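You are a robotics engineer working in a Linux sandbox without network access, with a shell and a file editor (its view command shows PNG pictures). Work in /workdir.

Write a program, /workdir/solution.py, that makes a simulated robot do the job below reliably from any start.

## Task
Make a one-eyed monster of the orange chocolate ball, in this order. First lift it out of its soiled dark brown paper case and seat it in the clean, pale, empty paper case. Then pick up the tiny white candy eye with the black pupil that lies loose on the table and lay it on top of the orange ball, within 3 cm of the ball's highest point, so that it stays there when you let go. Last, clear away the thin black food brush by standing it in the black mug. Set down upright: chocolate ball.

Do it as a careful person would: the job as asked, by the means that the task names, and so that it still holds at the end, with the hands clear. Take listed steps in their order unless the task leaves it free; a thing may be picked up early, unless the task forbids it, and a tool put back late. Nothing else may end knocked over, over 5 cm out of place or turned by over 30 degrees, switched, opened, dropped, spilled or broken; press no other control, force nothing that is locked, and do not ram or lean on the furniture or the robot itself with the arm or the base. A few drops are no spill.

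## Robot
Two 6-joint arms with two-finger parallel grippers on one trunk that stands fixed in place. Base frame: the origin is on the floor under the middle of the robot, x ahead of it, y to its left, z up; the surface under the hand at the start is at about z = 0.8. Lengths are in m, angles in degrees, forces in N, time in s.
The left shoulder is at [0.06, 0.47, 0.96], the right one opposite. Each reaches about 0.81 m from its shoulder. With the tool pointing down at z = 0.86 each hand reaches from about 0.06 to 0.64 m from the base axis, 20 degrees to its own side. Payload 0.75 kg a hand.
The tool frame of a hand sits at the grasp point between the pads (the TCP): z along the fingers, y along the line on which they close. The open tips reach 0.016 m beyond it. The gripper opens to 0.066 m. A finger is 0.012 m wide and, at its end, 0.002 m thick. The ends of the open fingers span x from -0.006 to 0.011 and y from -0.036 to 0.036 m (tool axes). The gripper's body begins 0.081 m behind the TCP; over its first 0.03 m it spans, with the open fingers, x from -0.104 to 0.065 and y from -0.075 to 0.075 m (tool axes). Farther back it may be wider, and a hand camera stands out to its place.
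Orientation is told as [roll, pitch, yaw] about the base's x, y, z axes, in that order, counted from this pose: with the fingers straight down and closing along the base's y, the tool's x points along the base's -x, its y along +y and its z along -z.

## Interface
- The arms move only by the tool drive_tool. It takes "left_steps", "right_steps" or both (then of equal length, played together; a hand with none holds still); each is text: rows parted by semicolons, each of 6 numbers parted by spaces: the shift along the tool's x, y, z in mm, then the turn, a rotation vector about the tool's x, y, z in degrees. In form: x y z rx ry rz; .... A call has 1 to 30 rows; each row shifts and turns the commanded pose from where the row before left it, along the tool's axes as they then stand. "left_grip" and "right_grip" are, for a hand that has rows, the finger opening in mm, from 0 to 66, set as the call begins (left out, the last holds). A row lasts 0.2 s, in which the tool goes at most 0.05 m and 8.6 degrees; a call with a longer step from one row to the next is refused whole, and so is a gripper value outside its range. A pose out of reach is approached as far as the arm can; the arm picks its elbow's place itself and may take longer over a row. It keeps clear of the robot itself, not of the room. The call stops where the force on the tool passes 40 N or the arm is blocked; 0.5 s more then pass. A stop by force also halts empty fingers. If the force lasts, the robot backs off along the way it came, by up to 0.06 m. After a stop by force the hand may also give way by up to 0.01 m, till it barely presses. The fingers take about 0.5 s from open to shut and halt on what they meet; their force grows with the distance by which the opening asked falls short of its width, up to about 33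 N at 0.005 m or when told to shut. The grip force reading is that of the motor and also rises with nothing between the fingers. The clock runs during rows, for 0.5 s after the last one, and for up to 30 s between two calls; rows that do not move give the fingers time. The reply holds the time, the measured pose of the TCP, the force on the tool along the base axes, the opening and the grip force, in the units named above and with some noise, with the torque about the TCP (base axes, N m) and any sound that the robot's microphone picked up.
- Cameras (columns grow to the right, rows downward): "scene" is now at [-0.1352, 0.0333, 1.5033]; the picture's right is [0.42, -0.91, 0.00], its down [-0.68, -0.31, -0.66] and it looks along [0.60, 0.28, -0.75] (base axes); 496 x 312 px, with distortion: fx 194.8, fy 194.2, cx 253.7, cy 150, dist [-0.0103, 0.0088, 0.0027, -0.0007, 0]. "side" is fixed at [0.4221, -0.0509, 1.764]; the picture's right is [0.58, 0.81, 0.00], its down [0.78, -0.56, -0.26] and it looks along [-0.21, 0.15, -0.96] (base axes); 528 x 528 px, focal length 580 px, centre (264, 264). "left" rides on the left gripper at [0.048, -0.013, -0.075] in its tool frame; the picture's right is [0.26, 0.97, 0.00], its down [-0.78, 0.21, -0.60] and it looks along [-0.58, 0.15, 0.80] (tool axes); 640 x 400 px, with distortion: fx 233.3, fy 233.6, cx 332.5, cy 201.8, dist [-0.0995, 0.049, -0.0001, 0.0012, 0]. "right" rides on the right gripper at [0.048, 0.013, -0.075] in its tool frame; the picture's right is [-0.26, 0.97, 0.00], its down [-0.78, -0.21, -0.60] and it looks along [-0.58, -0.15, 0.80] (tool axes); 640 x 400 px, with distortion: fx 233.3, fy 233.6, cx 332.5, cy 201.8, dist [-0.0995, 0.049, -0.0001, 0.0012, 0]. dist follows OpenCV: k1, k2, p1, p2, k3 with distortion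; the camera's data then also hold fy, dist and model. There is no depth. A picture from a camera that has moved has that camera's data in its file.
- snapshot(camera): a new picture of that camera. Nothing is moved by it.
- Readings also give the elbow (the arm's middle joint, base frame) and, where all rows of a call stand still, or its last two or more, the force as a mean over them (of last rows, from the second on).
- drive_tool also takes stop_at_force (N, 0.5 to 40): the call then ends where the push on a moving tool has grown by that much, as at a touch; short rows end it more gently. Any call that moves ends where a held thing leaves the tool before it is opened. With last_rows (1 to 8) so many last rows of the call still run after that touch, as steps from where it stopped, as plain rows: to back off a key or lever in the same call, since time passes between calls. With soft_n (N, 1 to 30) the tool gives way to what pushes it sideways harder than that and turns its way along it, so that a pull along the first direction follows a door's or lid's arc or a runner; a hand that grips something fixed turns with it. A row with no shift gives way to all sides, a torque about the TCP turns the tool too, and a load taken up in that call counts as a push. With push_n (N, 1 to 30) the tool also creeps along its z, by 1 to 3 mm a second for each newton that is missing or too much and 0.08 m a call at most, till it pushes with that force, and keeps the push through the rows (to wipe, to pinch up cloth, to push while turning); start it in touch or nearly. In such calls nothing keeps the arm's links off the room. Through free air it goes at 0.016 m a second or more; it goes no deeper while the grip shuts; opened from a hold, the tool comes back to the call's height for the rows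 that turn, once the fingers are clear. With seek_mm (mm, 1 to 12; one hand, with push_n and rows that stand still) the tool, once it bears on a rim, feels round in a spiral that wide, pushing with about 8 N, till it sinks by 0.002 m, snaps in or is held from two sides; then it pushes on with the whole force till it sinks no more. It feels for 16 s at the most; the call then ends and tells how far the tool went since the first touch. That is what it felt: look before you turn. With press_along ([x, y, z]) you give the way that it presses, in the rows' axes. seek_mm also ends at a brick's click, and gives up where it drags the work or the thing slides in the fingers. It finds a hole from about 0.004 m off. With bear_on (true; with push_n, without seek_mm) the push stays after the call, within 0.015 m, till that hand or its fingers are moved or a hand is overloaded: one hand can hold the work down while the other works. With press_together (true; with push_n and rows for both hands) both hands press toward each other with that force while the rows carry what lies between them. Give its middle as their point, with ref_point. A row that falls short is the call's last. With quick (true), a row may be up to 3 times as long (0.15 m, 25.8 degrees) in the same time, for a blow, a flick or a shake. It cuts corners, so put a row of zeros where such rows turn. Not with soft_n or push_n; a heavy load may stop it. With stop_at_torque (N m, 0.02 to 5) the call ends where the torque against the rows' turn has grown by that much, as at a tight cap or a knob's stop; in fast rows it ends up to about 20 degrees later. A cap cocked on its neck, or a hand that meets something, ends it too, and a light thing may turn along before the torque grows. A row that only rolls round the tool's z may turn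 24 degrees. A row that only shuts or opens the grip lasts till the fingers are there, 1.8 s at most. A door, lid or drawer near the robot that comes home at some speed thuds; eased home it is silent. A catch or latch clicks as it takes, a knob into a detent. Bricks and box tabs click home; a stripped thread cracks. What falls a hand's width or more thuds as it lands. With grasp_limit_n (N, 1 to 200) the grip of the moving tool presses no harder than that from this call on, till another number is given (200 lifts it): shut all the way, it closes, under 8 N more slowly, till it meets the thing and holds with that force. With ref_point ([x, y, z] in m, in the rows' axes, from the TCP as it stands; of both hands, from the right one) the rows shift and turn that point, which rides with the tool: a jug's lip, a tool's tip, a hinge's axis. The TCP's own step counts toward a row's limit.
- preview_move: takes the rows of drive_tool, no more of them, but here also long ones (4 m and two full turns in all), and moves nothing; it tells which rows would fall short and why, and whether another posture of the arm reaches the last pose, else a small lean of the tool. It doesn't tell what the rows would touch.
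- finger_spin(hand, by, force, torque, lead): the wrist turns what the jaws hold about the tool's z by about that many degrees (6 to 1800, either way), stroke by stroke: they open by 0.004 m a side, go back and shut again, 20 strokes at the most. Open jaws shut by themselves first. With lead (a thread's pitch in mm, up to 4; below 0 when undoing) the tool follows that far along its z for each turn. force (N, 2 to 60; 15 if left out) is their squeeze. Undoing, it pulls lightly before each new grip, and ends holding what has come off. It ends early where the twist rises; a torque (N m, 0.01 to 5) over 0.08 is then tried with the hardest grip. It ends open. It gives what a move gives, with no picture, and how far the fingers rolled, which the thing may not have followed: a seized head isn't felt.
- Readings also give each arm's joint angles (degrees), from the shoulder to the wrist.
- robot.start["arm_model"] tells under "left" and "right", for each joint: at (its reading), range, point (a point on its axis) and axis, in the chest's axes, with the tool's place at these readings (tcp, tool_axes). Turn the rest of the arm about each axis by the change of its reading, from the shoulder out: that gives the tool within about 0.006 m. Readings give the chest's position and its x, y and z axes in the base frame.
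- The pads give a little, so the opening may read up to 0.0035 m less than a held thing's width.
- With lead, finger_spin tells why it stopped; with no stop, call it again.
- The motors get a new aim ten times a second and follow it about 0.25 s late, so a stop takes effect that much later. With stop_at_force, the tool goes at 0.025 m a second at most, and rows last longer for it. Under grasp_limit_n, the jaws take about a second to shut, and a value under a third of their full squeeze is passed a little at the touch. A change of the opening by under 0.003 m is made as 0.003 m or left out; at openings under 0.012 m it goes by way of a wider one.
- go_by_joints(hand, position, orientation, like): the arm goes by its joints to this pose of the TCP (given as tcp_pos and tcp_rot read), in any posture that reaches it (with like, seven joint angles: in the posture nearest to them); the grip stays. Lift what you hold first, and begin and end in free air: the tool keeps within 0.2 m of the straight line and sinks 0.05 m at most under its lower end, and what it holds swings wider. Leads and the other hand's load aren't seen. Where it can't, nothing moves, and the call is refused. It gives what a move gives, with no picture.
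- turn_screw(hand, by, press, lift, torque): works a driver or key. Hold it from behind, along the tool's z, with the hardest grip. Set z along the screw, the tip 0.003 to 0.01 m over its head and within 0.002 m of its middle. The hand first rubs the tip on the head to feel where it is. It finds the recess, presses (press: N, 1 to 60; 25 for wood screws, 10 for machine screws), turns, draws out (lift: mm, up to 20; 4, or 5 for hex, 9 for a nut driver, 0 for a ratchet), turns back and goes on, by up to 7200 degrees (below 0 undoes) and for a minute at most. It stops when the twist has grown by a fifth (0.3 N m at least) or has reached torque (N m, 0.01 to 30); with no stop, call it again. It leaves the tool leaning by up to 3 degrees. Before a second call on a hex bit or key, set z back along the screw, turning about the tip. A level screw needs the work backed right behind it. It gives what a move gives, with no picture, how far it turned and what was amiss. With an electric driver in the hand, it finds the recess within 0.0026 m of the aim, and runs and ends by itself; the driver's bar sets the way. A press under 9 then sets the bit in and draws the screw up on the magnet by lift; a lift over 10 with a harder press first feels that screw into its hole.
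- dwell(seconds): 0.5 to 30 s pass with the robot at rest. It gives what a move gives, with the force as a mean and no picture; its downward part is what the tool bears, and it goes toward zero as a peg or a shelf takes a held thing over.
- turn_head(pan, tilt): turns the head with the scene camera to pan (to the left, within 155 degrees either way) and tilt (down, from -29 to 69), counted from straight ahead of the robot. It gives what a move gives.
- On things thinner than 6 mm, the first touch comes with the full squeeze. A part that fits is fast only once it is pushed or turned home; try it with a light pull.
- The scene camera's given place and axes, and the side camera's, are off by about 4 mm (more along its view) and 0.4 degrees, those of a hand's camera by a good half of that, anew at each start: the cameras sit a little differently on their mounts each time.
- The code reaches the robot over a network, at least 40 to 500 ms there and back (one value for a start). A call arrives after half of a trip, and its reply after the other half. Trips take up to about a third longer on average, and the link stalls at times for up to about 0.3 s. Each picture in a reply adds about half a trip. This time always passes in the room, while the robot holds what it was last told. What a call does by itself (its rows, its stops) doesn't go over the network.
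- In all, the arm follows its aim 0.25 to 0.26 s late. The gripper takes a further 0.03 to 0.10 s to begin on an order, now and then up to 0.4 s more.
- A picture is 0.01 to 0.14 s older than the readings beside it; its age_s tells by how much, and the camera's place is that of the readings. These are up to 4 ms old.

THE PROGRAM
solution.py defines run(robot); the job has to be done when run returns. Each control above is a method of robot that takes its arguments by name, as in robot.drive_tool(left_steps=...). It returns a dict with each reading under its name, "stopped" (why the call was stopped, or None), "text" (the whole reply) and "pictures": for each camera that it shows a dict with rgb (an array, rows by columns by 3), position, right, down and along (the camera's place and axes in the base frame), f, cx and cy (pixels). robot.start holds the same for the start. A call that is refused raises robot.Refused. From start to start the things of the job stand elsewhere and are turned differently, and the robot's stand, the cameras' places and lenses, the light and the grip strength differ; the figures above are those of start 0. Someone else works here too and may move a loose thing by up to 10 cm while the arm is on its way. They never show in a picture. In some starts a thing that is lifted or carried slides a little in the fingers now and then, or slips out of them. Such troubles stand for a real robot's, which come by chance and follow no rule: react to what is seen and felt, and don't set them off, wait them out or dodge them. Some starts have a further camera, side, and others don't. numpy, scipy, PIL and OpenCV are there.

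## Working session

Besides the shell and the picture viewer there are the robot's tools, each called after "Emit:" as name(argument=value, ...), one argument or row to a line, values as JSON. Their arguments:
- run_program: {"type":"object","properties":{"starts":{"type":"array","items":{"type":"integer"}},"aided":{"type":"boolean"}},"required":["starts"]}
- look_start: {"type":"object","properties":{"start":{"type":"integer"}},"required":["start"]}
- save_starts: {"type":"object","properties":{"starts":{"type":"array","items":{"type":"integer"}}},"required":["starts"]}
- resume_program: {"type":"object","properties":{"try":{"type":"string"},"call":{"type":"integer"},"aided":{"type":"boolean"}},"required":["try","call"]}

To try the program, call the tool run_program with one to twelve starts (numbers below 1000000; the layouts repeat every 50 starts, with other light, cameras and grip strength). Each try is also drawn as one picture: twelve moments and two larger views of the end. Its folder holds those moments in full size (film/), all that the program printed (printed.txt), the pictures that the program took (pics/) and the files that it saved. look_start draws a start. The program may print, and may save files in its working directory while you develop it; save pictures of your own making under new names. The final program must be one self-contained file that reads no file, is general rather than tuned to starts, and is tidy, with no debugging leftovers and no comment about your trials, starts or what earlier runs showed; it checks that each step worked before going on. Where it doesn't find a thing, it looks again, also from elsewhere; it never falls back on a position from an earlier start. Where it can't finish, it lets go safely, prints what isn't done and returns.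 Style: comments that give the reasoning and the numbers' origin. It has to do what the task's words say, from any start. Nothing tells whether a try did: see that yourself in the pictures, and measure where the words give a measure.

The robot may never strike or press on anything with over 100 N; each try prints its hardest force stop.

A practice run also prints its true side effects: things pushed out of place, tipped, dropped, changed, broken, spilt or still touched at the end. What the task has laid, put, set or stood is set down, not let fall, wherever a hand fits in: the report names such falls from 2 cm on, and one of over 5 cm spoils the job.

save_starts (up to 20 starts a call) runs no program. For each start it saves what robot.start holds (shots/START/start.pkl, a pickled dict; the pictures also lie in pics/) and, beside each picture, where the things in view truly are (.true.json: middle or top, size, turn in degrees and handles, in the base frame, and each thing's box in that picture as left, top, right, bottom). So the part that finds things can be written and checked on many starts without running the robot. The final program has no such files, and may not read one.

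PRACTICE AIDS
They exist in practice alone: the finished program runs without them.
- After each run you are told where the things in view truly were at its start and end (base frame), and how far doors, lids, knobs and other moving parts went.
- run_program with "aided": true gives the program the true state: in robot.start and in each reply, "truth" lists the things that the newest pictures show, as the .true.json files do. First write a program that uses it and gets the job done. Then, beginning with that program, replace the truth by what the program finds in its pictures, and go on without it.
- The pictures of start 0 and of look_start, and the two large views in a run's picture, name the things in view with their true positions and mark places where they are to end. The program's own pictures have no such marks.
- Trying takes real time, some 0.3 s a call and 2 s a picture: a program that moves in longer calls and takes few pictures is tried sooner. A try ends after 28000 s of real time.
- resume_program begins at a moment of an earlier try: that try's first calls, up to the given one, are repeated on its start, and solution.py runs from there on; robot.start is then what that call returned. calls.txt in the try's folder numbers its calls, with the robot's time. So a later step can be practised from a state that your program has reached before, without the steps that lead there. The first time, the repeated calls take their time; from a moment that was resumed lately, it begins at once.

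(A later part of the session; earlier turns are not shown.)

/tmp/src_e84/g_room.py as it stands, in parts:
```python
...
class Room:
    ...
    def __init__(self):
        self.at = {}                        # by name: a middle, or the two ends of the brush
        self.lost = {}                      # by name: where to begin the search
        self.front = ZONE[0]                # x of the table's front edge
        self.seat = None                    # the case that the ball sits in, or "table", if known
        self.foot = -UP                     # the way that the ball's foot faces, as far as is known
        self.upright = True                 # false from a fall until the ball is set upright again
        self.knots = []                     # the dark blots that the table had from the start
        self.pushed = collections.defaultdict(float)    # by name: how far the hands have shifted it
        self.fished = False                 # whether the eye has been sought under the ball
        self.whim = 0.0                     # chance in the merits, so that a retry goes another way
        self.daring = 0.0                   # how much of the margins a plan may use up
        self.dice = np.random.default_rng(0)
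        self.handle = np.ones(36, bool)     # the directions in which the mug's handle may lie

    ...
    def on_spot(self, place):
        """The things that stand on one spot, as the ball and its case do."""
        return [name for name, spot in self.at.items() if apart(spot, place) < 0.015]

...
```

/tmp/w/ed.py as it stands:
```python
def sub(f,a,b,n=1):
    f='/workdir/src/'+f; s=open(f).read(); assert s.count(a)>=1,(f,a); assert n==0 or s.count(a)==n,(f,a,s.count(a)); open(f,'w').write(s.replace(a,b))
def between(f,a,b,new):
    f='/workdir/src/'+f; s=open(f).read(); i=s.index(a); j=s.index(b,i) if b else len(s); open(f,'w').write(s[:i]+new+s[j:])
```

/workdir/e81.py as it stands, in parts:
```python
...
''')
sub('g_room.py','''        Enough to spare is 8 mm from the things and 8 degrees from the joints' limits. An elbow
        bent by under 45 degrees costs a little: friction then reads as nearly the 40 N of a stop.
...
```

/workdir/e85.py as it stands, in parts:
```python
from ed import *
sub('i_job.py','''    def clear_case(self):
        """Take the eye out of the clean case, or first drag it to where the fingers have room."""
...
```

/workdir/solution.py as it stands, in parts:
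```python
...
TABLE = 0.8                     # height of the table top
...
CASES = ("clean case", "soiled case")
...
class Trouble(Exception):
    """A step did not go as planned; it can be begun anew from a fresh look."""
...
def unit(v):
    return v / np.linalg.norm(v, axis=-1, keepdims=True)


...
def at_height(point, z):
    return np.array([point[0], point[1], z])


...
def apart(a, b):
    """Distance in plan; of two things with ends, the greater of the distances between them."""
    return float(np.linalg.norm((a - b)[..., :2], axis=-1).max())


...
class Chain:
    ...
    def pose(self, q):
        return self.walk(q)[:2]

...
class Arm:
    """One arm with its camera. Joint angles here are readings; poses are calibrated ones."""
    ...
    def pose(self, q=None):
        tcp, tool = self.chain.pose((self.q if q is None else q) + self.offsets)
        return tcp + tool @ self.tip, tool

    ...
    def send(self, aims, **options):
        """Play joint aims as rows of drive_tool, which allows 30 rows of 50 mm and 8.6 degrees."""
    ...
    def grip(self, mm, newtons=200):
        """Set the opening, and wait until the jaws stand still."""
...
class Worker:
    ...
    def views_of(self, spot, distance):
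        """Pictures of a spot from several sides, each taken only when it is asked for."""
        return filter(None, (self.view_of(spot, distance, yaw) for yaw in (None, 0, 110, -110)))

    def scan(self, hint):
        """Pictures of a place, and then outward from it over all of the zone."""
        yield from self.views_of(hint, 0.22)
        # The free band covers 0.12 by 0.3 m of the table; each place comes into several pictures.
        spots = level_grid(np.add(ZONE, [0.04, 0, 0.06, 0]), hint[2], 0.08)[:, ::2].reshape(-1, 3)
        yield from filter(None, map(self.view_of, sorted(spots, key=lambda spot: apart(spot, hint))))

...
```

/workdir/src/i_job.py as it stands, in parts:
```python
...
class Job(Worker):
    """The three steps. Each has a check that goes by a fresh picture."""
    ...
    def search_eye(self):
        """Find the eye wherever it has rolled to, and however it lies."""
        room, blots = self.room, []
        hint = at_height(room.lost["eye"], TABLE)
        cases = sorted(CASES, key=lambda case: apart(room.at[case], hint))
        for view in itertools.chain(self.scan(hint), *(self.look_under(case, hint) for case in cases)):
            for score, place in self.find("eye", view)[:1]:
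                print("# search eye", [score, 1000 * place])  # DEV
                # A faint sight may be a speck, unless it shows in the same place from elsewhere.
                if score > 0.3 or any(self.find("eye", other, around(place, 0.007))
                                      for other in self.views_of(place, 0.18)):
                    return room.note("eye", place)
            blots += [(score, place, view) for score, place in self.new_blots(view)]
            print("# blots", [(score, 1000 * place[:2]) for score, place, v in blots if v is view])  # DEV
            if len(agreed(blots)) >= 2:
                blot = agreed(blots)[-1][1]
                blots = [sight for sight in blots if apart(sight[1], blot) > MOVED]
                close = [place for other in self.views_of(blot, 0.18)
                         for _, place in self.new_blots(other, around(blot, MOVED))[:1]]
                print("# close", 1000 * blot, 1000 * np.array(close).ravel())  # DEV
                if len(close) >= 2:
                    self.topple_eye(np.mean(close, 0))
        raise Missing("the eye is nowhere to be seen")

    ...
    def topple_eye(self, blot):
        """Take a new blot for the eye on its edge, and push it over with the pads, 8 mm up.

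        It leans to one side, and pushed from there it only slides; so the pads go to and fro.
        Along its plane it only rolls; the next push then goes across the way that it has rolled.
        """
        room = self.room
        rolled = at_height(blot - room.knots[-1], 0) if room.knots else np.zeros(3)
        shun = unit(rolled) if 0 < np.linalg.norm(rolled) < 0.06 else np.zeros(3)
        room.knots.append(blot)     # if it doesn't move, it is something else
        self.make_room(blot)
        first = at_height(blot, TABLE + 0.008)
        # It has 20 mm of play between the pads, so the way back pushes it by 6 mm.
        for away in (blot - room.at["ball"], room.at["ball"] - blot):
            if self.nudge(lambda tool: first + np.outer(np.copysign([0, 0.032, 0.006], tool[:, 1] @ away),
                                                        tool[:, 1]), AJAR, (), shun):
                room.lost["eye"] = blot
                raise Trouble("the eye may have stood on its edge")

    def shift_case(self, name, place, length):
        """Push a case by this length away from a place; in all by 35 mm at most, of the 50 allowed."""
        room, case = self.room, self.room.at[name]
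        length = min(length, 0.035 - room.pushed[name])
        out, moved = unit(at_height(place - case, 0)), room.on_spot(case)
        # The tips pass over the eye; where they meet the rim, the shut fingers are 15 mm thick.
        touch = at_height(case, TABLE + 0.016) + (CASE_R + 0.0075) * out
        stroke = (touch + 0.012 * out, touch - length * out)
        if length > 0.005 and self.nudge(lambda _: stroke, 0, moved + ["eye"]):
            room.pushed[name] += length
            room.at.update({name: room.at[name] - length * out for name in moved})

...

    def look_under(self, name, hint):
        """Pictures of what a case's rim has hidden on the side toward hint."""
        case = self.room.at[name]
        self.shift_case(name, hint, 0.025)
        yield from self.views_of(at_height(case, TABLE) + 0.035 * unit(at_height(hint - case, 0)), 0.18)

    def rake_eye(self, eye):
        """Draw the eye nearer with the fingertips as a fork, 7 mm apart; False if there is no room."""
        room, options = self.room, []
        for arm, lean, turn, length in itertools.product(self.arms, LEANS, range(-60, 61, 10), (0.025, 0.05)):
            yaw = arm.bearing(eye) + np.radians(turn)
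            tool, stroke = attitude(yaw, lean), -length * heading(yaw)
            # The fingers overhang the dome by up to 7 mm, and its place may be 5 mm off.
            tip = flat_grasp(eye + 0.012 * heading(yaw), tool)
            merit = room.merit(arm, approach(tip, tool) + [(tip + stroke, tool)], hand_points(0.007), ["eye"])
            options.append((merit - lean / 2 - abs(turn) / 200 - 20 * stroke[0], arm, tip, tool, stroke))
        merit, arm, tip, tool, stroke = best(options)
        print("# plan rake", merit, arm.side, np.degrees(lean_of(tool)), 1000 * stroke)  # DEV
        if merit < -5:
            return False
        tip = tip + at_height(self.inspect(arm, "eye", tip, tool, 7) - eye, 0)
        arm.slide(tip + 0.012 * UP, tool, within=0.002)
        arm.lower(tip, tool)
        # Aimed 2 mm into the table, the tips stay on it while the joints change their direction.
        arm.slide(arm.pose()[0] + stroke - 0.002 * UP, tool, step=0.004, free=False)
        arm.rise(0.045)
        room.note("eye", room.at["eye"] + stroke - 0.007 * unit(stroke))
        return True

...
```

View /workdir/pics/a.png

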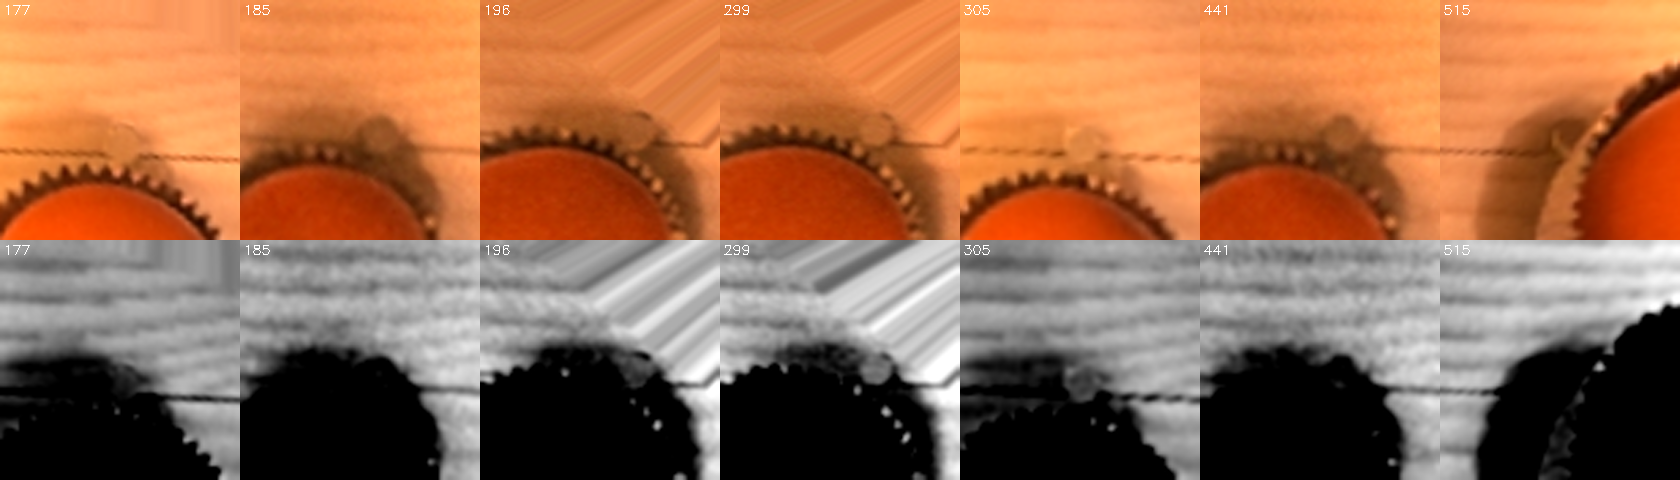

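```bash
cd /workdir && cp -r src /tmp/src_e85 && cat > e86.py <<'EOF'
from ed import *
sub('g_room.py','''        self.pushed = collections.defaultdict(float)    # by name: how far the hands have shifted it
''','''        self.stirred = None                 # where the eye may just have been pushed over
        self.pushed = {name: np.zeros(3) for name in CASES}     # the way that the hands have shifted each
''')
sub('i_job.py','''        cases = sorted(CASES, key=lambda case: apart(room.at[case], hint))
        for view in itertools.chain(self.scan(hint), *(self.look_under(case, hint) for case in cases)):
''','''        first, room.stirred = hint if room.stirred is None else room.stirred, None
        cases = sorted(CASES, key=lambda case: apart(room.at[case], hint))
        for view in itertools.chain(self.scan(first), *(self.look_under(case, hint) for case in cases)):
''')
sub('i_job.py','''                room.lost["eye"] = blot
''','''                room.stirred = at_height(blot, TABLE)
''')
sub('i_job.py','''        length = min(length, 0.035 - room.pushed[name])
        out, moved = unit(at_height(place - case, 0)), room.on_spot(case)
''','''        out, moved, pushed = unit(at_height(place - case, 0)), room.on_spot(case), room.pushed[name]
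        aside = np.cross(pushed, out)[2]
        length = min(length, pushed @ out + np.sqrt(max(0.035 ** 2 - aside ** 2, 0)))
''')
sub('i_job.py','''            room.pushed[name] += length
''','''            room.pushed[name] = pushed - length * out
''')
between('i_job.py','''    def look_under(self''','''    def rake_eye''','''    def look_under(self, name, hint):
        """Pictures of what a case has hidden and shaded toward hint; as a last resort, on its far side."""
        room = self.room
        near = unit(at_height(hint - room.at[name] + room.pushed[name], 0))
        for side in (near, -near) if room.fished else (near,):
            self.shift_case(name, room.at[name] + side, 0.028 + room.pushed[name] @ side)
            yield from self.views_of(at_height(room.at[name], TABLE) + 0.06 * side, 0.18)

''')
EOF
python e86.py && grep -n 'collections\.' src/*.py | cut -c1-120; grep -n 'def look_under' -B22 -A10 src/i_job.py; cat > x11.py <<'EOF'


# test hook: the first carry lets the eye go somewhere on the last part of its way, in motion
_follow, _carry = Arm.follow, Job.carry_low
def _drop(self, arm, tip, tool):
    if self.__dict__.setdefault('drops', 0):
        return _carry(self, arm, tip, tool)
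    self.drops += 1
    rng = np.random.default_rng(int(abs(tip[0] * 1e6)))
    def follow(path, free=True):
        del arm.follow
        fine = [q for a, b in zip(path[-7:-1], path[-6:]) for q in np.linspace(a, b, 4)[1:]]
        k = int(rng.integers(4, 15))
        print('TEST at', 1000 * (arm.pose(fine[k])[0] - tip))
        arm.follow(path[:-6] + fine[:k + 1][::-3][::-1])
        arm.send([arm.aim + (fine[k + 2] - fine[k])], **{arm.side + '_grip': 16, 'grasp_limit_n': 200})
        arm.grip(0)
        raise Trouble('TEST drop')
    arm.follow = follow
    _carry(self, arm, tip, tool)
Job.carry_low = _drop
Job.stow_brush = lambda self: None
Job.brush_is_in_mug = lambda self: True
EOF
./build.sh src/z_dev.py x11.py && python -c "import ast;ast.parse(open('solution.py').read());print('ok')"
```

```text
src/h_work.py:19:Hold = collections.namedtuple("Hold", "arm name place tip tool width mm")
294-                room.stirred = at_height(blot, TABLE)
295-                raise Trouble("the eye may have stood on its edge")
296-
297-    def shift_case(self, name, place, length):
298-        """Push a case by this length away from a place; in all by 35 mm at most, of the 50 allowed."""
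299-        room, case = self.room, self.room.at[name]
300-        out, moved, pushed = unit(at_height(place - case, 0)), room.on_spot(case), room.pushed[name]
301-        aside = np.cross(pushed, out)[2]
302-        length = min(length, pushed @ out + np.sqrt(max(0.035 ** 2 - aside ** 2, 0)))
303-        # The tips pass over the eye; where they meet the rim, the shut fingers are 15 mm thick.
304-        touch = at_height(case, TABLE + 0.016) + (CASE_R + 0.0075) * out
305-        stroke = (touch + 0.012 * out, touch - length * out)
306-        if length > 0.005 and self.nudge(lambda _: stroke, 0, moved + ["eye"]):
307-            room.pushed[name] = pushed - length * out
308-            room.at.update({name: room.at[name] - length * out for name in moved})
309-
310-    def make_room(self, eye):
311-        for name in CASES:      # 60 mm from a case's axis the open fingers have room from most sides
312-            spare = apart(self.room.at[name], eye) - 2 * self.room.daring
313-            if spare < 0.05:
314-                self.shift_case(name, eye, min(0.062 - spare, 0.025))
315-
316:    def look_under(self, name, hint):
317-        """Pictures of what a case has hidden and shaded toward hint; as a last resort, on its far side."""
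318-        room = self.room
319-        near = unit(at_height(hint - room.at[name] + room.pushed[name], 0))
320-        for side in (near, -near) if room.fished else (near,):
321-            self.shift_case(name, room.at[name] + side, 0.028 + room.pushed[name] @ side)
322-            yield from self.views_of(at_height(room.at[name], TABLE) + 0.06 * side, 0.18)
323-
324-    def rake_eye(self, eye):
325-        """Draw the eye nearer with the fingertips as a fork, 7 mm apart; False if there is no room."""
326-        room, options = self.room, []
ok
```

```bash
cd /workdir && ls && cat x11.py && cat final.sh build.sh dev.sh && wc -l solution.py final_v3.py.bak
```

```text
__pycache__
allv.py
build.sh
caserows.pkl
common.py
dev.sh
disc.pkl
e1.py
e40.py
e41.py
e42.py
e43.py
e44.py
e45.py
e46.py
e47.py
e48.py
e49.py
e50.py
e51.py
e52.py
e53.py
e54.py
e55.py
e56.py
e57.py
e58.py
e59.py
e60.py
e61.py
e62.py
e63.py
e64.py
e65.py
e66.py
e67.py
e68.py
e69.py
e70.py
e71.py
e72.py
e73.py
e74.py
e75.py
e76.py
e77.py
e78.py
e79.py
e80.py
e81.py
e82.py
e83.py
e84.py
e85.py
e86.py
ed.py
ev.py
fallen.pkl
fallen2.pkl
feet.pkl
final.sh
final_v1.py.bak
final_v2.py.bak
final_v3.py.bak
fing.py
fing2.py
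fingfit.pkl
handviews.pkl
hv.py
jl.py
lg.py
lib.py
map.npy
mont.py
mugrows.pkl
mugviews.pkl
offl.py
old
old50.py
pics
plot.py
pm.py
poses.pkl
pv.py
pw.py
rel.pkl
rel2.pkl
rp.py
rpl.py
runs
shots
sm.py
solution.py
src
start0
t1.py
t10.py
t11.py
t12.py
t13.py
t14.py
t15.py
t16.py
t17.py
t18.py
t19.py
t2.py
t20.py
t21.py
t22.py
t23.py
t24.py
t25.py
t26.py
t27.py
t28.py
t29.py
t3.py
t30.py
t31.py
t32.py
t33.py
t34.py
t35.py
t36.py
t37.py
t38.py
t39.py
t4.py
t40.py
t41.py
t42.py
t43.py
t44.py
t45.py
t46.py
t47.py
t48.py
t49.py
t5.py
t50.py
t51.py
t52.py
t53.py
t54.py
t55.py
t56.py
t6.py
t60.py
t61.py
t62.py
t63.py
t64.py
t65.py
t66.py
t67.py
t68.py
t69.py
t7.py
t70.py
t71.py
t72.py
t73.py
t74.py
t75.py
t76.py
t77.py
t78.py
t79.py
t8.py
t80.py
t81.py
t82.py
t83.py
t84.py
t85.py
t86.py
t87.py
t88.py
t89.py
t9.py
t90.py
t91.py
t92.py
t93.py
t94.py
t95.py
t96.py
t97.py
t98.py
tmap.py
vis0.py
x1.py
x10.py
x11.py
x2.py
x3.py
x4.py
x5.py
x6.py
x7.py
x8.py
x9.py


# test hook: the first carry lets the eye go somewhere on the last part of its way, in motion
_follow, _carry = Arm.follow, Job.carry_low
def _drop(self, arm, tip, tool):
    if self.__dict__.setdefault('drops', 0):
        return _carry(self, arm, tip, tool)
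    self.drops += 1
    rng = np.random.default_rng(int(abs(tip[0] * 1e6)))
    def follow(path, free=True):
        del arm.follow
        fine = [q for a, b in zip(path[-7:-1], path[-6:]) for q in np.linspace(a, b, 4)[1:]]
        k = int(rng.integers(4, 15))
        print('TEST at', 1000 * (arm.pose(fine[k])[0] - tip))
        arm.follow(path[:-6] + fine[:k + 1][::-3][::-1])
        arm.send([arm.aim + (fine[k + 2] - fine[k])], **{arm.side + '_grip': 16, 'grasp_limit_n': 200})
        arm.grip(0)
        raise Trouble('TEST drop')
    arm.follow = follow
    _carry(self, arm, tip, tool)
Job.carry_low = _drop
Job.stow_brush = lambda self: None
Job.brush_is_in_mug = lambda self: True
#!/bin/bash
cd /workdir; ./build.sh lib; grep -v '# DEV$' lib.py | python -c "import sys;print(sys.stdin.read().rstrip())" > ${1:-solution.py}
#!/bin/bash
# usage: build.sh [extra dev files]
cd /workdir
cat $(ls src/[a-y]_*.py src/[a-y][0-9]_*.py | LC_ALL=C sort) > lib.py
[ "$1" = lib ] || cat lib.py "$@" > solution.py
#!/bin/bash
# dev.sh [try call [experiment file]]
cd /workdir; ./build.sh src/z_dev.py $3
[ -n "$1" ] && sed -i "s/^RESUME = None/RESUME = ('$1', $2)/" solution.py
python -c "import ast;ast.parse(open('solution.py').read())"
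  2377 solution.py
  2267 final_v3.py.bak
  4644 total
```

Emit:
run_program(
  starts=[222,223,224,225,226,267],
  aided=true,
)

```text
start 222: the program ran to its end; ended at 310 s after 148 calls; force stops 0; side effects: none; picture: runs/065_start222/film.png
truly, at the start (base frame, m): chocolate bomb middle [0.48, -0.09, 0.833], turned -90.0 degrees; paper case middle [0.454, 0.053, 0.814], turned 156.0 degrees; candy eye middle [0.36, -0.115, 0.802], turned -141.0 degrees; food brush middle [0.351, 0.034, 0.803], turned 84.0 degrees; mug middle [0.447, 0.206, 0.847], turned 93.0 degrees; soiled paper case middle [0.48, -0.09, 0.814], turned -90.0 degrees
truly, at the end (base frame, m): chocolate bomb middle [0.453, 0.05, 0.833], turned -79.0 degrees; paper case middle [0.454, 0.053, 0.814], turned 156.0 degrees; candy eye middle [0.451, 0.052, 0.867], turned 160.0 degrees; food brush middle [0.351, 0.034, 0.803], turned 84.0 degrees; mug middle [0.447, 0.206, 0.847], turned 93.0 degrees; round piping nozzle middle [0.572, -0.394, 0.814], turned -4.0 degrees; round-tip piping bag middle [0.569, -0.488, 0.82]; soiled paper case middle [0.48, -0.09, 0.814], turned -90.0 degrees; grass piping nozzle middle [0.651, -0.394, 0.814], turned -177.0 degrees; candle remote middle [0.63, 0.57, 0.807], turned -90.0 degrees; left table drawer middle [0.521, 0.37, 0.683], slid to 0.0 (shut 0.0, open 0.36); grass-tip piping bag middle [0.652, -0.488, 0.821]; right table drawer middle [0.521, -0.27, 0.683], slid to 0.0 (shut 0.0, open 0.36)
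truly, parts that move: right table drawer slides from 0 (shut) to 360 (open) mm: 0 at the start, 0 to 0 on the way, 0 at the end; left table drawer slides from 0 (shut) to 360 (open) mm: 0 at the start, 0 to 0 on the way, 0 at the end; remote off button slides from 0 (shut) to 2 (open) mm: -0 at the start, -0 to -0 on the way, -0 at the end; remote on button slides from 0 (shut) to 2 (open) mm: -0 at the start, -0 to -0 on the way, -0 at the end; string lights switch slides from -12 (shut) to 0 (open) mm: -0 at the start, -0 to -0 on the way, -0 at the end
 86 TEST at [-8.96 -4.75 10.59]
 89 Trouble: TEST drop
147 All done.

start 223: the program ran to its end; ended at 266 s after 140 calls; force stops 0; side effects: none; picture: runs/065_start223/film.png
truly, at the start (base frame, m): chocolate bomb middle [0.48, -0.04, 0.833], turned -90.0 degrees; paper case middle [0.49, 0.082, 0.814], turned 10.0 degrees; candy eye middle [0.405, -0.106, 0.802], turned 117.0 degrees; food brush middle [0.364, 0.17, 0.803], turned -17.0 degrees; mug middle [0.445, 0.294, 0.847], turned 96.0 degrees; soiled paper case middle [0.48, -0.04, 0.814], turned -90.0 degrees
truly, at the end (base frame, m): chocolate bomb middle [0.49, 0.083, 0.833], turned -82.0 degrees; paper case middle [0.49, 0.082, 0.814], turned 10.0 degrees; candy eye middle [0.492, 0.079, 0.867], turned 80.0 degrees; food brush middle [0.364, 0.17, 0.803], turned -17.0 degrees; mug middle [0.445, 0.294, 0.847], turned 96.0 degrees; round piping nozzle middle [0.572, -0.344, 0.814], turned -4.0 degrees; round-tip piping bag middle [0.569, -0.438, 0.82]; grass piping nozzle middle [0.651, -0.344, 0.814], turned -177.0 degrees; grass-tip piping bag middle [0.652, -0.438, 0.821]; soiled paper case middle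 [0.48, -0.04, 0.814], turned -90.0 degrees; left table drawer middle [0.521, 0.42, 0.683], slid to 0.0 (shut 0.0, open 0.36)
truly, parts that move: left table drawer slides from 0 (shut) to 360 (open) mm: 0 at the start, 0 to 0 on the way, 0 at the end; right table drawer slides from 0 (shut) to 360 (open) mm: 0 at the start, 0 to 0 on the way, 0 at the end; remote off button slides from 0 (shut) to 2 (open) mm: -0 at the start, -0 to -0 on the way, -0 at the end; remote on button slides from 0 (shut) to 2 (open) mm: -0 at the start, -0 to -0 on the way, -0 at the end
 94 TEST at [-56.03 -32.66 -35.98]
 97 Trouble: TEST drop
139 All done.

start 224: the program ran to its end; ended at 396 s after 213 calls; force stops 0; side effects: none; picture: runs/065_start224/film.png
truly, at the start (base frame, m): chocolate bomb middle [0.43, -0.04, 0.833], turned -90.0 degrees; paper case middle [0.413, 0.13, 0.814], turned 15.0 degrees; candy eye middle [0.313, 0.015, 0.802], turned 116.0 degrees; food brush middle [0.284, 0.166, 0.803], turned 117.0 degrees; mug middle [0.396, 0.358, 0.847], turned 56.0 degrees; soiled paper case middle [0.43, -0.04, 0.814], turned -90.0 degrees
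truly, at the end (base frame, m): chocolate bomb middle [0.413, 0.13, 0.833], turned -79.0 degrees; paper case middle [0.413, 0.13, 0.814], turned 14.0 degrees; candy eye middle [0.412, 0.131, 0.867], turned -103.0 degrees; food brush middle [0.284, 0.166, 0.803], turned 117.0 degrees; mug middle [0.396, 0.358, 0.847], turned 56.0 degrees; round piping nozzle middle [0.522, -0.344, 0.814], turned -4.0 degrees; round-tip piping bag middle [0.519, -0.438, 0.82]; grass piping nozzle middle [0.601, -0.344, 0.814], turned -177.0 degrees; grass-tip piping bag middle [0.602, -0.438, 0.821]; candle remote middle [0.58, 0.62, 0.807], turned -90.0 degrees; left table drawer middle [0.471, 0.42, 0.683], slid to 0.0 (shut 0.0, open 0.36); soiled paper case middle [0.443, -0.052, 0.814], turned -88.0 degrees; right table drawer middle [0.471, -0.22, 0.683], slid to 0.0 (shut 0.0, open 0.36)
truly, parts that move: right table drawer slides from 0 (shut) to 360 (open) mm: 0 at the start, 0 to 0 on the way, 0 at the end; left table drawer slides from 0 (shut) to 360 (open) mm: 0 at the start, 0 to 0 on the way, 0 at the end; remote on button slides from 0 (shut) to 2 (open) mm: -0 at the start, -0 to -0 on the way, -0 at the end; remote off button slides from 0 (shut) to 2 (open) mm: -0 at the start, -0 to -0 on the way, -0 at the end
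 85 Trouble: the eye isn't where it was
114 TEST at [-16.28 -28.16  13.  ]
117 Trouble: TEST drop
152 Trouble: the left arm was stopped: stopped in row 8 (left hand): the held thing left the tool; the commanded pose is now the measured one
212 All done.

start 225: the program ran to its end; ended at 342 s after 180 calls; force stops 0; side effects: none; picture: runs/065_start225/film.png
truly, at the start (base frame, m): chocolate bomb middle [0.43, -0.09, 0.833], turned -90.0 degrees; paper case middle [0.413, 0.068, 0.814], turned 81.0 degrees; candy eye middle [0.33, -0.141, 0.802], turned -111.0 degrees; food brush middle [0.293, 0.223, 0.803], turned -96.0 degrees; mug middle [0.387, 0.298, 0.847], turned 99.0 degrees; soiled paper case middle [0.43, -0.09, 0.814], turned -90.0 degrees; skeleton hand ornament middle [0.648, 0.218, 0.821], turned -90.0 degrees; left eye of the bomb middle [0.655, 0.06, 0.866], turned -79.0 degrees; right eye of the bomb middle [0.663, 0.043, 0.866], turned -116.0 degrees; chocolate bomb with eyes middle [0.661, 0.053, 0.833], turned -90.0 degrees; left table drawer middle [0.471, 0.37, 0.683], slid to 0.0 (shut 0.0, open 0.36); paper case of the bomb with eyes middle [0.662, 0.05, 0.815], turned -70.0 degrees
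truly, at the end (base frame, m): chocolate bomb middle [0.413, 0.067, 0.833], turned -80.0 degrees; paper case middle [0.413, 0.068, 0.814], turned 81.0 degrees; candy eye middle [0.413, 0.065, 0.867], turned 160.0 degrees; food brush middle [0.293, 0.223, 0.803], turned -96.0 degrees; mug middle [0.387, 0.298, 0.847], turned 99.0 degrees; round piping nozzle middle [0.522, -0.394, 0.814], turned -4.0 degrees; round-tip piping bag middle [0.519, -0.488, 0.82]; soiled paper case middle [0.431, -0.09, 0.814], turned -90.0 degrees; grass piping nozzle middle [0.601, -0.394, 0.814], turned -177.0 degrees; candle remote middle [0.58, 0.57, 0.807], turned -90.0 degrees; grass-tip piping bag middle [0.602, -0.488, 0.821]; right table drawer middle [0.471, -0.27, 0.683], slid to 0.0 (shut 0.0, open 0.36); left table drawer middle [0.471, 0.37, 0.683], slid to 0.0 (shut 0.0, open 0.36); sponge middle [0.545, 0.72, 0.816]
truly, parts that move: left table drawer slides from 0 (shut) to 360 (open) mm: 0 at the start, 0 to 0 on the way, 0 at the end; right table drawer slides from 0 (shut) to 360 (open) mm: 0 at the start, 0 to 0 on the way, 0 at the end; remote off button slides from 0 (shut) to 2 (open) mm: -0 at the start, -0 to -0 on the way, -0 at the end; remote on button slides from 0 (shut) to 2 (open) mm: -0 at the start, -0 to -0 on the way, -0 at the end; string lights switch slides from -12 (shut) to 0 (open) mm: -0 at the start, -0 to -0 on the way, -0 at the end
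 94 TEST at [-56.27 -32.5  -24.99]
 97 Trouble: TEST drop
129 Trouble: the left arm was stopped: stopped in row 12 (left hand): the held thing left the tool; the commanded pose is now the measured one
179 All done.

start 226: the program ran to its end; ended at 228 s after 136 calls; force stops 0; side effects: none; picture: runs/065_start226/film.png
truly, at the start (base frame, m): chocolate bomb middle [0.48, -0.04, 0.833], turned -90.0 degrees; paper case middle [0.448, 0.141, 0.814], turned -66.0 degrees; candy eye middle [0.495, 0.036, 0.802], turned -11.0 degrees; food brush middle [0.354, 0.094, 0.803], turned 85.0 degrees; mug middle [0.454, 0.277, 0.847], turned 108.0 degrees; soiled paper case middle [0.48, -0.04, 0.814], turned -90.0 degrees
truly, at the end (base frame, m): chocolate bomb middle [0.448, 0.141, 0.833], turned -50.0 degrees; paper case middle [0.448, 0.141, 0.814], turned -66.0 degrees; candy eye middle [0.449, 0.14, 0.867], turned 3.0 degrees; food brush middle [0.354, 0.094, 0.803], turned 85.0 degrees; mug middle [0.454, 0.277, 0.847], turned 108.0 degrees; round piping nozzle middle [0.572, -0.344, 0.814], turned -4.0 degrees; round-tip piping bag middle [0.569, -0.438, 0.82]; grass piping nozzle middle [0.651, -0.344, 0.814], turned -177.0 degrees; grass-tip piping bag middle [0.652, -0.438, 0.821]; soiled paper case middle [0.48, -0.04, 0.814], turned -90.0 degrees; left table drawer middle [0.521, 0.42, 0.683], slid to 0.0 (shut 0.0, open 0.36)
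truly, parts that move: left table drawer slides from 0 (shut) to 360 (open) mm: 0 at the start, 0 to 0 on the way, 0 at the end; right table drawer slides from 0 (shut) to 360 (open) mm: 0 at the start, 0 to 0 on the way, 0 at the end; remote off button slides from 0 (shut) to 2 (open) mm: -0 at the start, -0 to -0 on the way, -0 at the end; remote on button slides from 0 (shut) to 2 (open) mm: -0 at the start, -0 to -0 on the way, -0 at the end
 85 TEST at [ 32.66 -56.47 -35.77]
 88 Trouble: TEST drop
135 All done.

start 267: the program ran to its end; ended at 302 s after 147 calls; force stops 0; side effects: none; picture: runs/065_start267/film.png
truly, at the start (base frame, m): chocolate bomb middle [0.43, -0.14, 0.833], turned -90.0 degrees; paper case middle [0.42, 0.016, 0.814], turned -109.0 degrees; candy eye middle [0.275, -0.122, 0.802], turned -118.0 degrees; food brush middle [0.273, 0.024, 0.803], turned 94.0 degrees; mug middle [0.382, 0.179, 0.847], turned 129.0 degrees; soiled paper case middle [0.43, -0.14, 0.814], turned -90.0 degrees; round piping nozzle middle [0.522, -0.444, 0.814], turned -4.0 degrees; short flameless candle middle [0.698, -0.238, 0.875], turned -50.0 degrees; right eye of the bomb middle [0.663, -0.007, 0.866], turned -116.0 degrees; left eye of the bomb middle [0.655, 0.01, 0.866], turned -79.0 degrees
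truly, at the end (base frame, m): chocolate bomb middle [0.416, 0.015, 0.833], turned -79.0 degrees; paper case middle [0.419, 0.014, 0.814], turned -113.0 degrees; candy eye middle [0.418, 0.016, 0.867], turned -50.0 degrees; food brush middle [0.273, 0.024, 0.803], turned 94.0 degrees; mug middle [0.382, 0.179, 0.847], turned 129.0 degrees; round piping nozzle middle [0.522, -0.444, 0.814], turned -4.0 degrees; soiled paper case middle [0.43, -0.14, 0.814], turned -90.0 degrees; remote off button middle [0.566, 0.52, 0.815], slid to -0.0 (shut 0.0, open 0.002); round-tip piping bag middle [0.519, -0.538, 0.82]; candle remote middle [0.58, 0.52, 0.807], turned -90.0 degrees; remote on button middle [0.601, 0.52, 0.815], slid to -0.0 (shut 0.0, open 0.002); grass piping nozzle middle [0.601, -0.444, 0.814], turned -177.0 degrees; sponge middle [0.545, 0.67, 0.816]; right table drawer middle [0.471, -0.32, 0.683], slid to 0.0 (shut 0.0, open 0.36); grass-tip piping bag middle [0.602, -0.538, 0.821]; left table drawer middle [0.471, 0.32, 0.683], slid to 0.0 (shut 0.0, open 0.36)
truly, parts that move: right table drawer slides from 0 (shut) to 360 (open) mm: 0 at the start, 0 to 0 on the way, 0 at the end; left table drawer slides from 0 (shut) to 360 (open) mm: 0 at the start, 0 to 0 on the way, 0 at the end; remote off button slides from 0 (shut) to 2 (open) mm: -0 at the start, -0 to -0 on the way, -0 at the end; dial turns from 0 (shut) to 355 (open) degrees: 0 at the start, 0 to 0 on the way, 0 at the end; remote on button slides from 0 (shut) to 2 (open) mm: -0 at the start, -0 to -0 on the way, -0 at the end; string lights switch slides from -12 (shut) to 0 (open) mm: -0 at the start, -0 to -0 on the way, -0 at the end
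 82 TEST at [-18.55 -10.28  11.92]
 85 Trouble: TEST drop
146 All done.
```

```bash
cd /workdir && ./final.sh && python -c "import ast;ast.parse(open('solution.py').read())" && python /tmp/unused.py solution.py; awk 'length>110' solution.py | head; wc -l solution.py; diff final_v3.py.bak solution.py; grep -n -i "truth\|DEV\|pickle\|open(" solution.py | head
```

```text
2272 solution.py
1197c1197,1198
<         self.pushed = collections.defaultdict(float)    # by name: how far the hands have shifted it
---
>         self.stirred = None                 # where the eye may just have been pushed over
>         self.pushed = {name: np.zeros(3) for name in CASES}     # the way that the hands have shifted each
1839a1841
>         first, room.stirred = hint if room.stirred is None else room.stirred, None
1841c1843
<         for view in itertools.chain(self.scan(hint), *(self.look_under(case, hint) for case in cases)):
---
>         for view in itertools.chain(self.scan(first), *(self.look_under(case, hint) for case in cases)):
1897c1899
<                 room.lost["eye"] = blot
---
>                 room.stirred = at_height(blot, TABLE)
1903,1904c1905,1907
<         length = min(length, 0.035 - room.pushed[name])
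<         out, moved = unit(at_height(place - case, 0)), room.on_spot(case)
---
>         out, moved, pushed = unit(at_height(place - case, 0)), room.on_spot(case), room.pushed[name]
>         aside = np.cross(pushed, out)[2]
>         length = min(length, pushed @ out + np.sqrt(max(0.035 ** 2 - aside ** 2, 0)))
1909c1912
<             room.pushed[name] += length
---
>             room.pushed[name] = pushed - length * out
1919,1922c1922,1927
<         """Pictures of what a case's rim has hidden on the side toward hint."""
<         case = self.room.at[name]
<         self.shift_case(name, hint, 0.025)
<         yield from self.views_of(at_height(case, TABLE) + 0.035 * unit(at_height(hint - case, 0)), 0.18)
---
>         """Pictures of what a case has hidden and shaded toward hint; as a last resort, on its far side."""
>         room = self.room
>         near = unit(at_height(hint - room.at[name] + room.pushed[name], 0))
>         for side in (near, -near) if room.fished else (near,):
>             self.shift_case(name, room.at[name] + side, 0.028 + room.pushed[name] @ side)
>             yield from self.views_of(at_height(room.at[name], TABLE) + 0.06 * side, 0.18)
```

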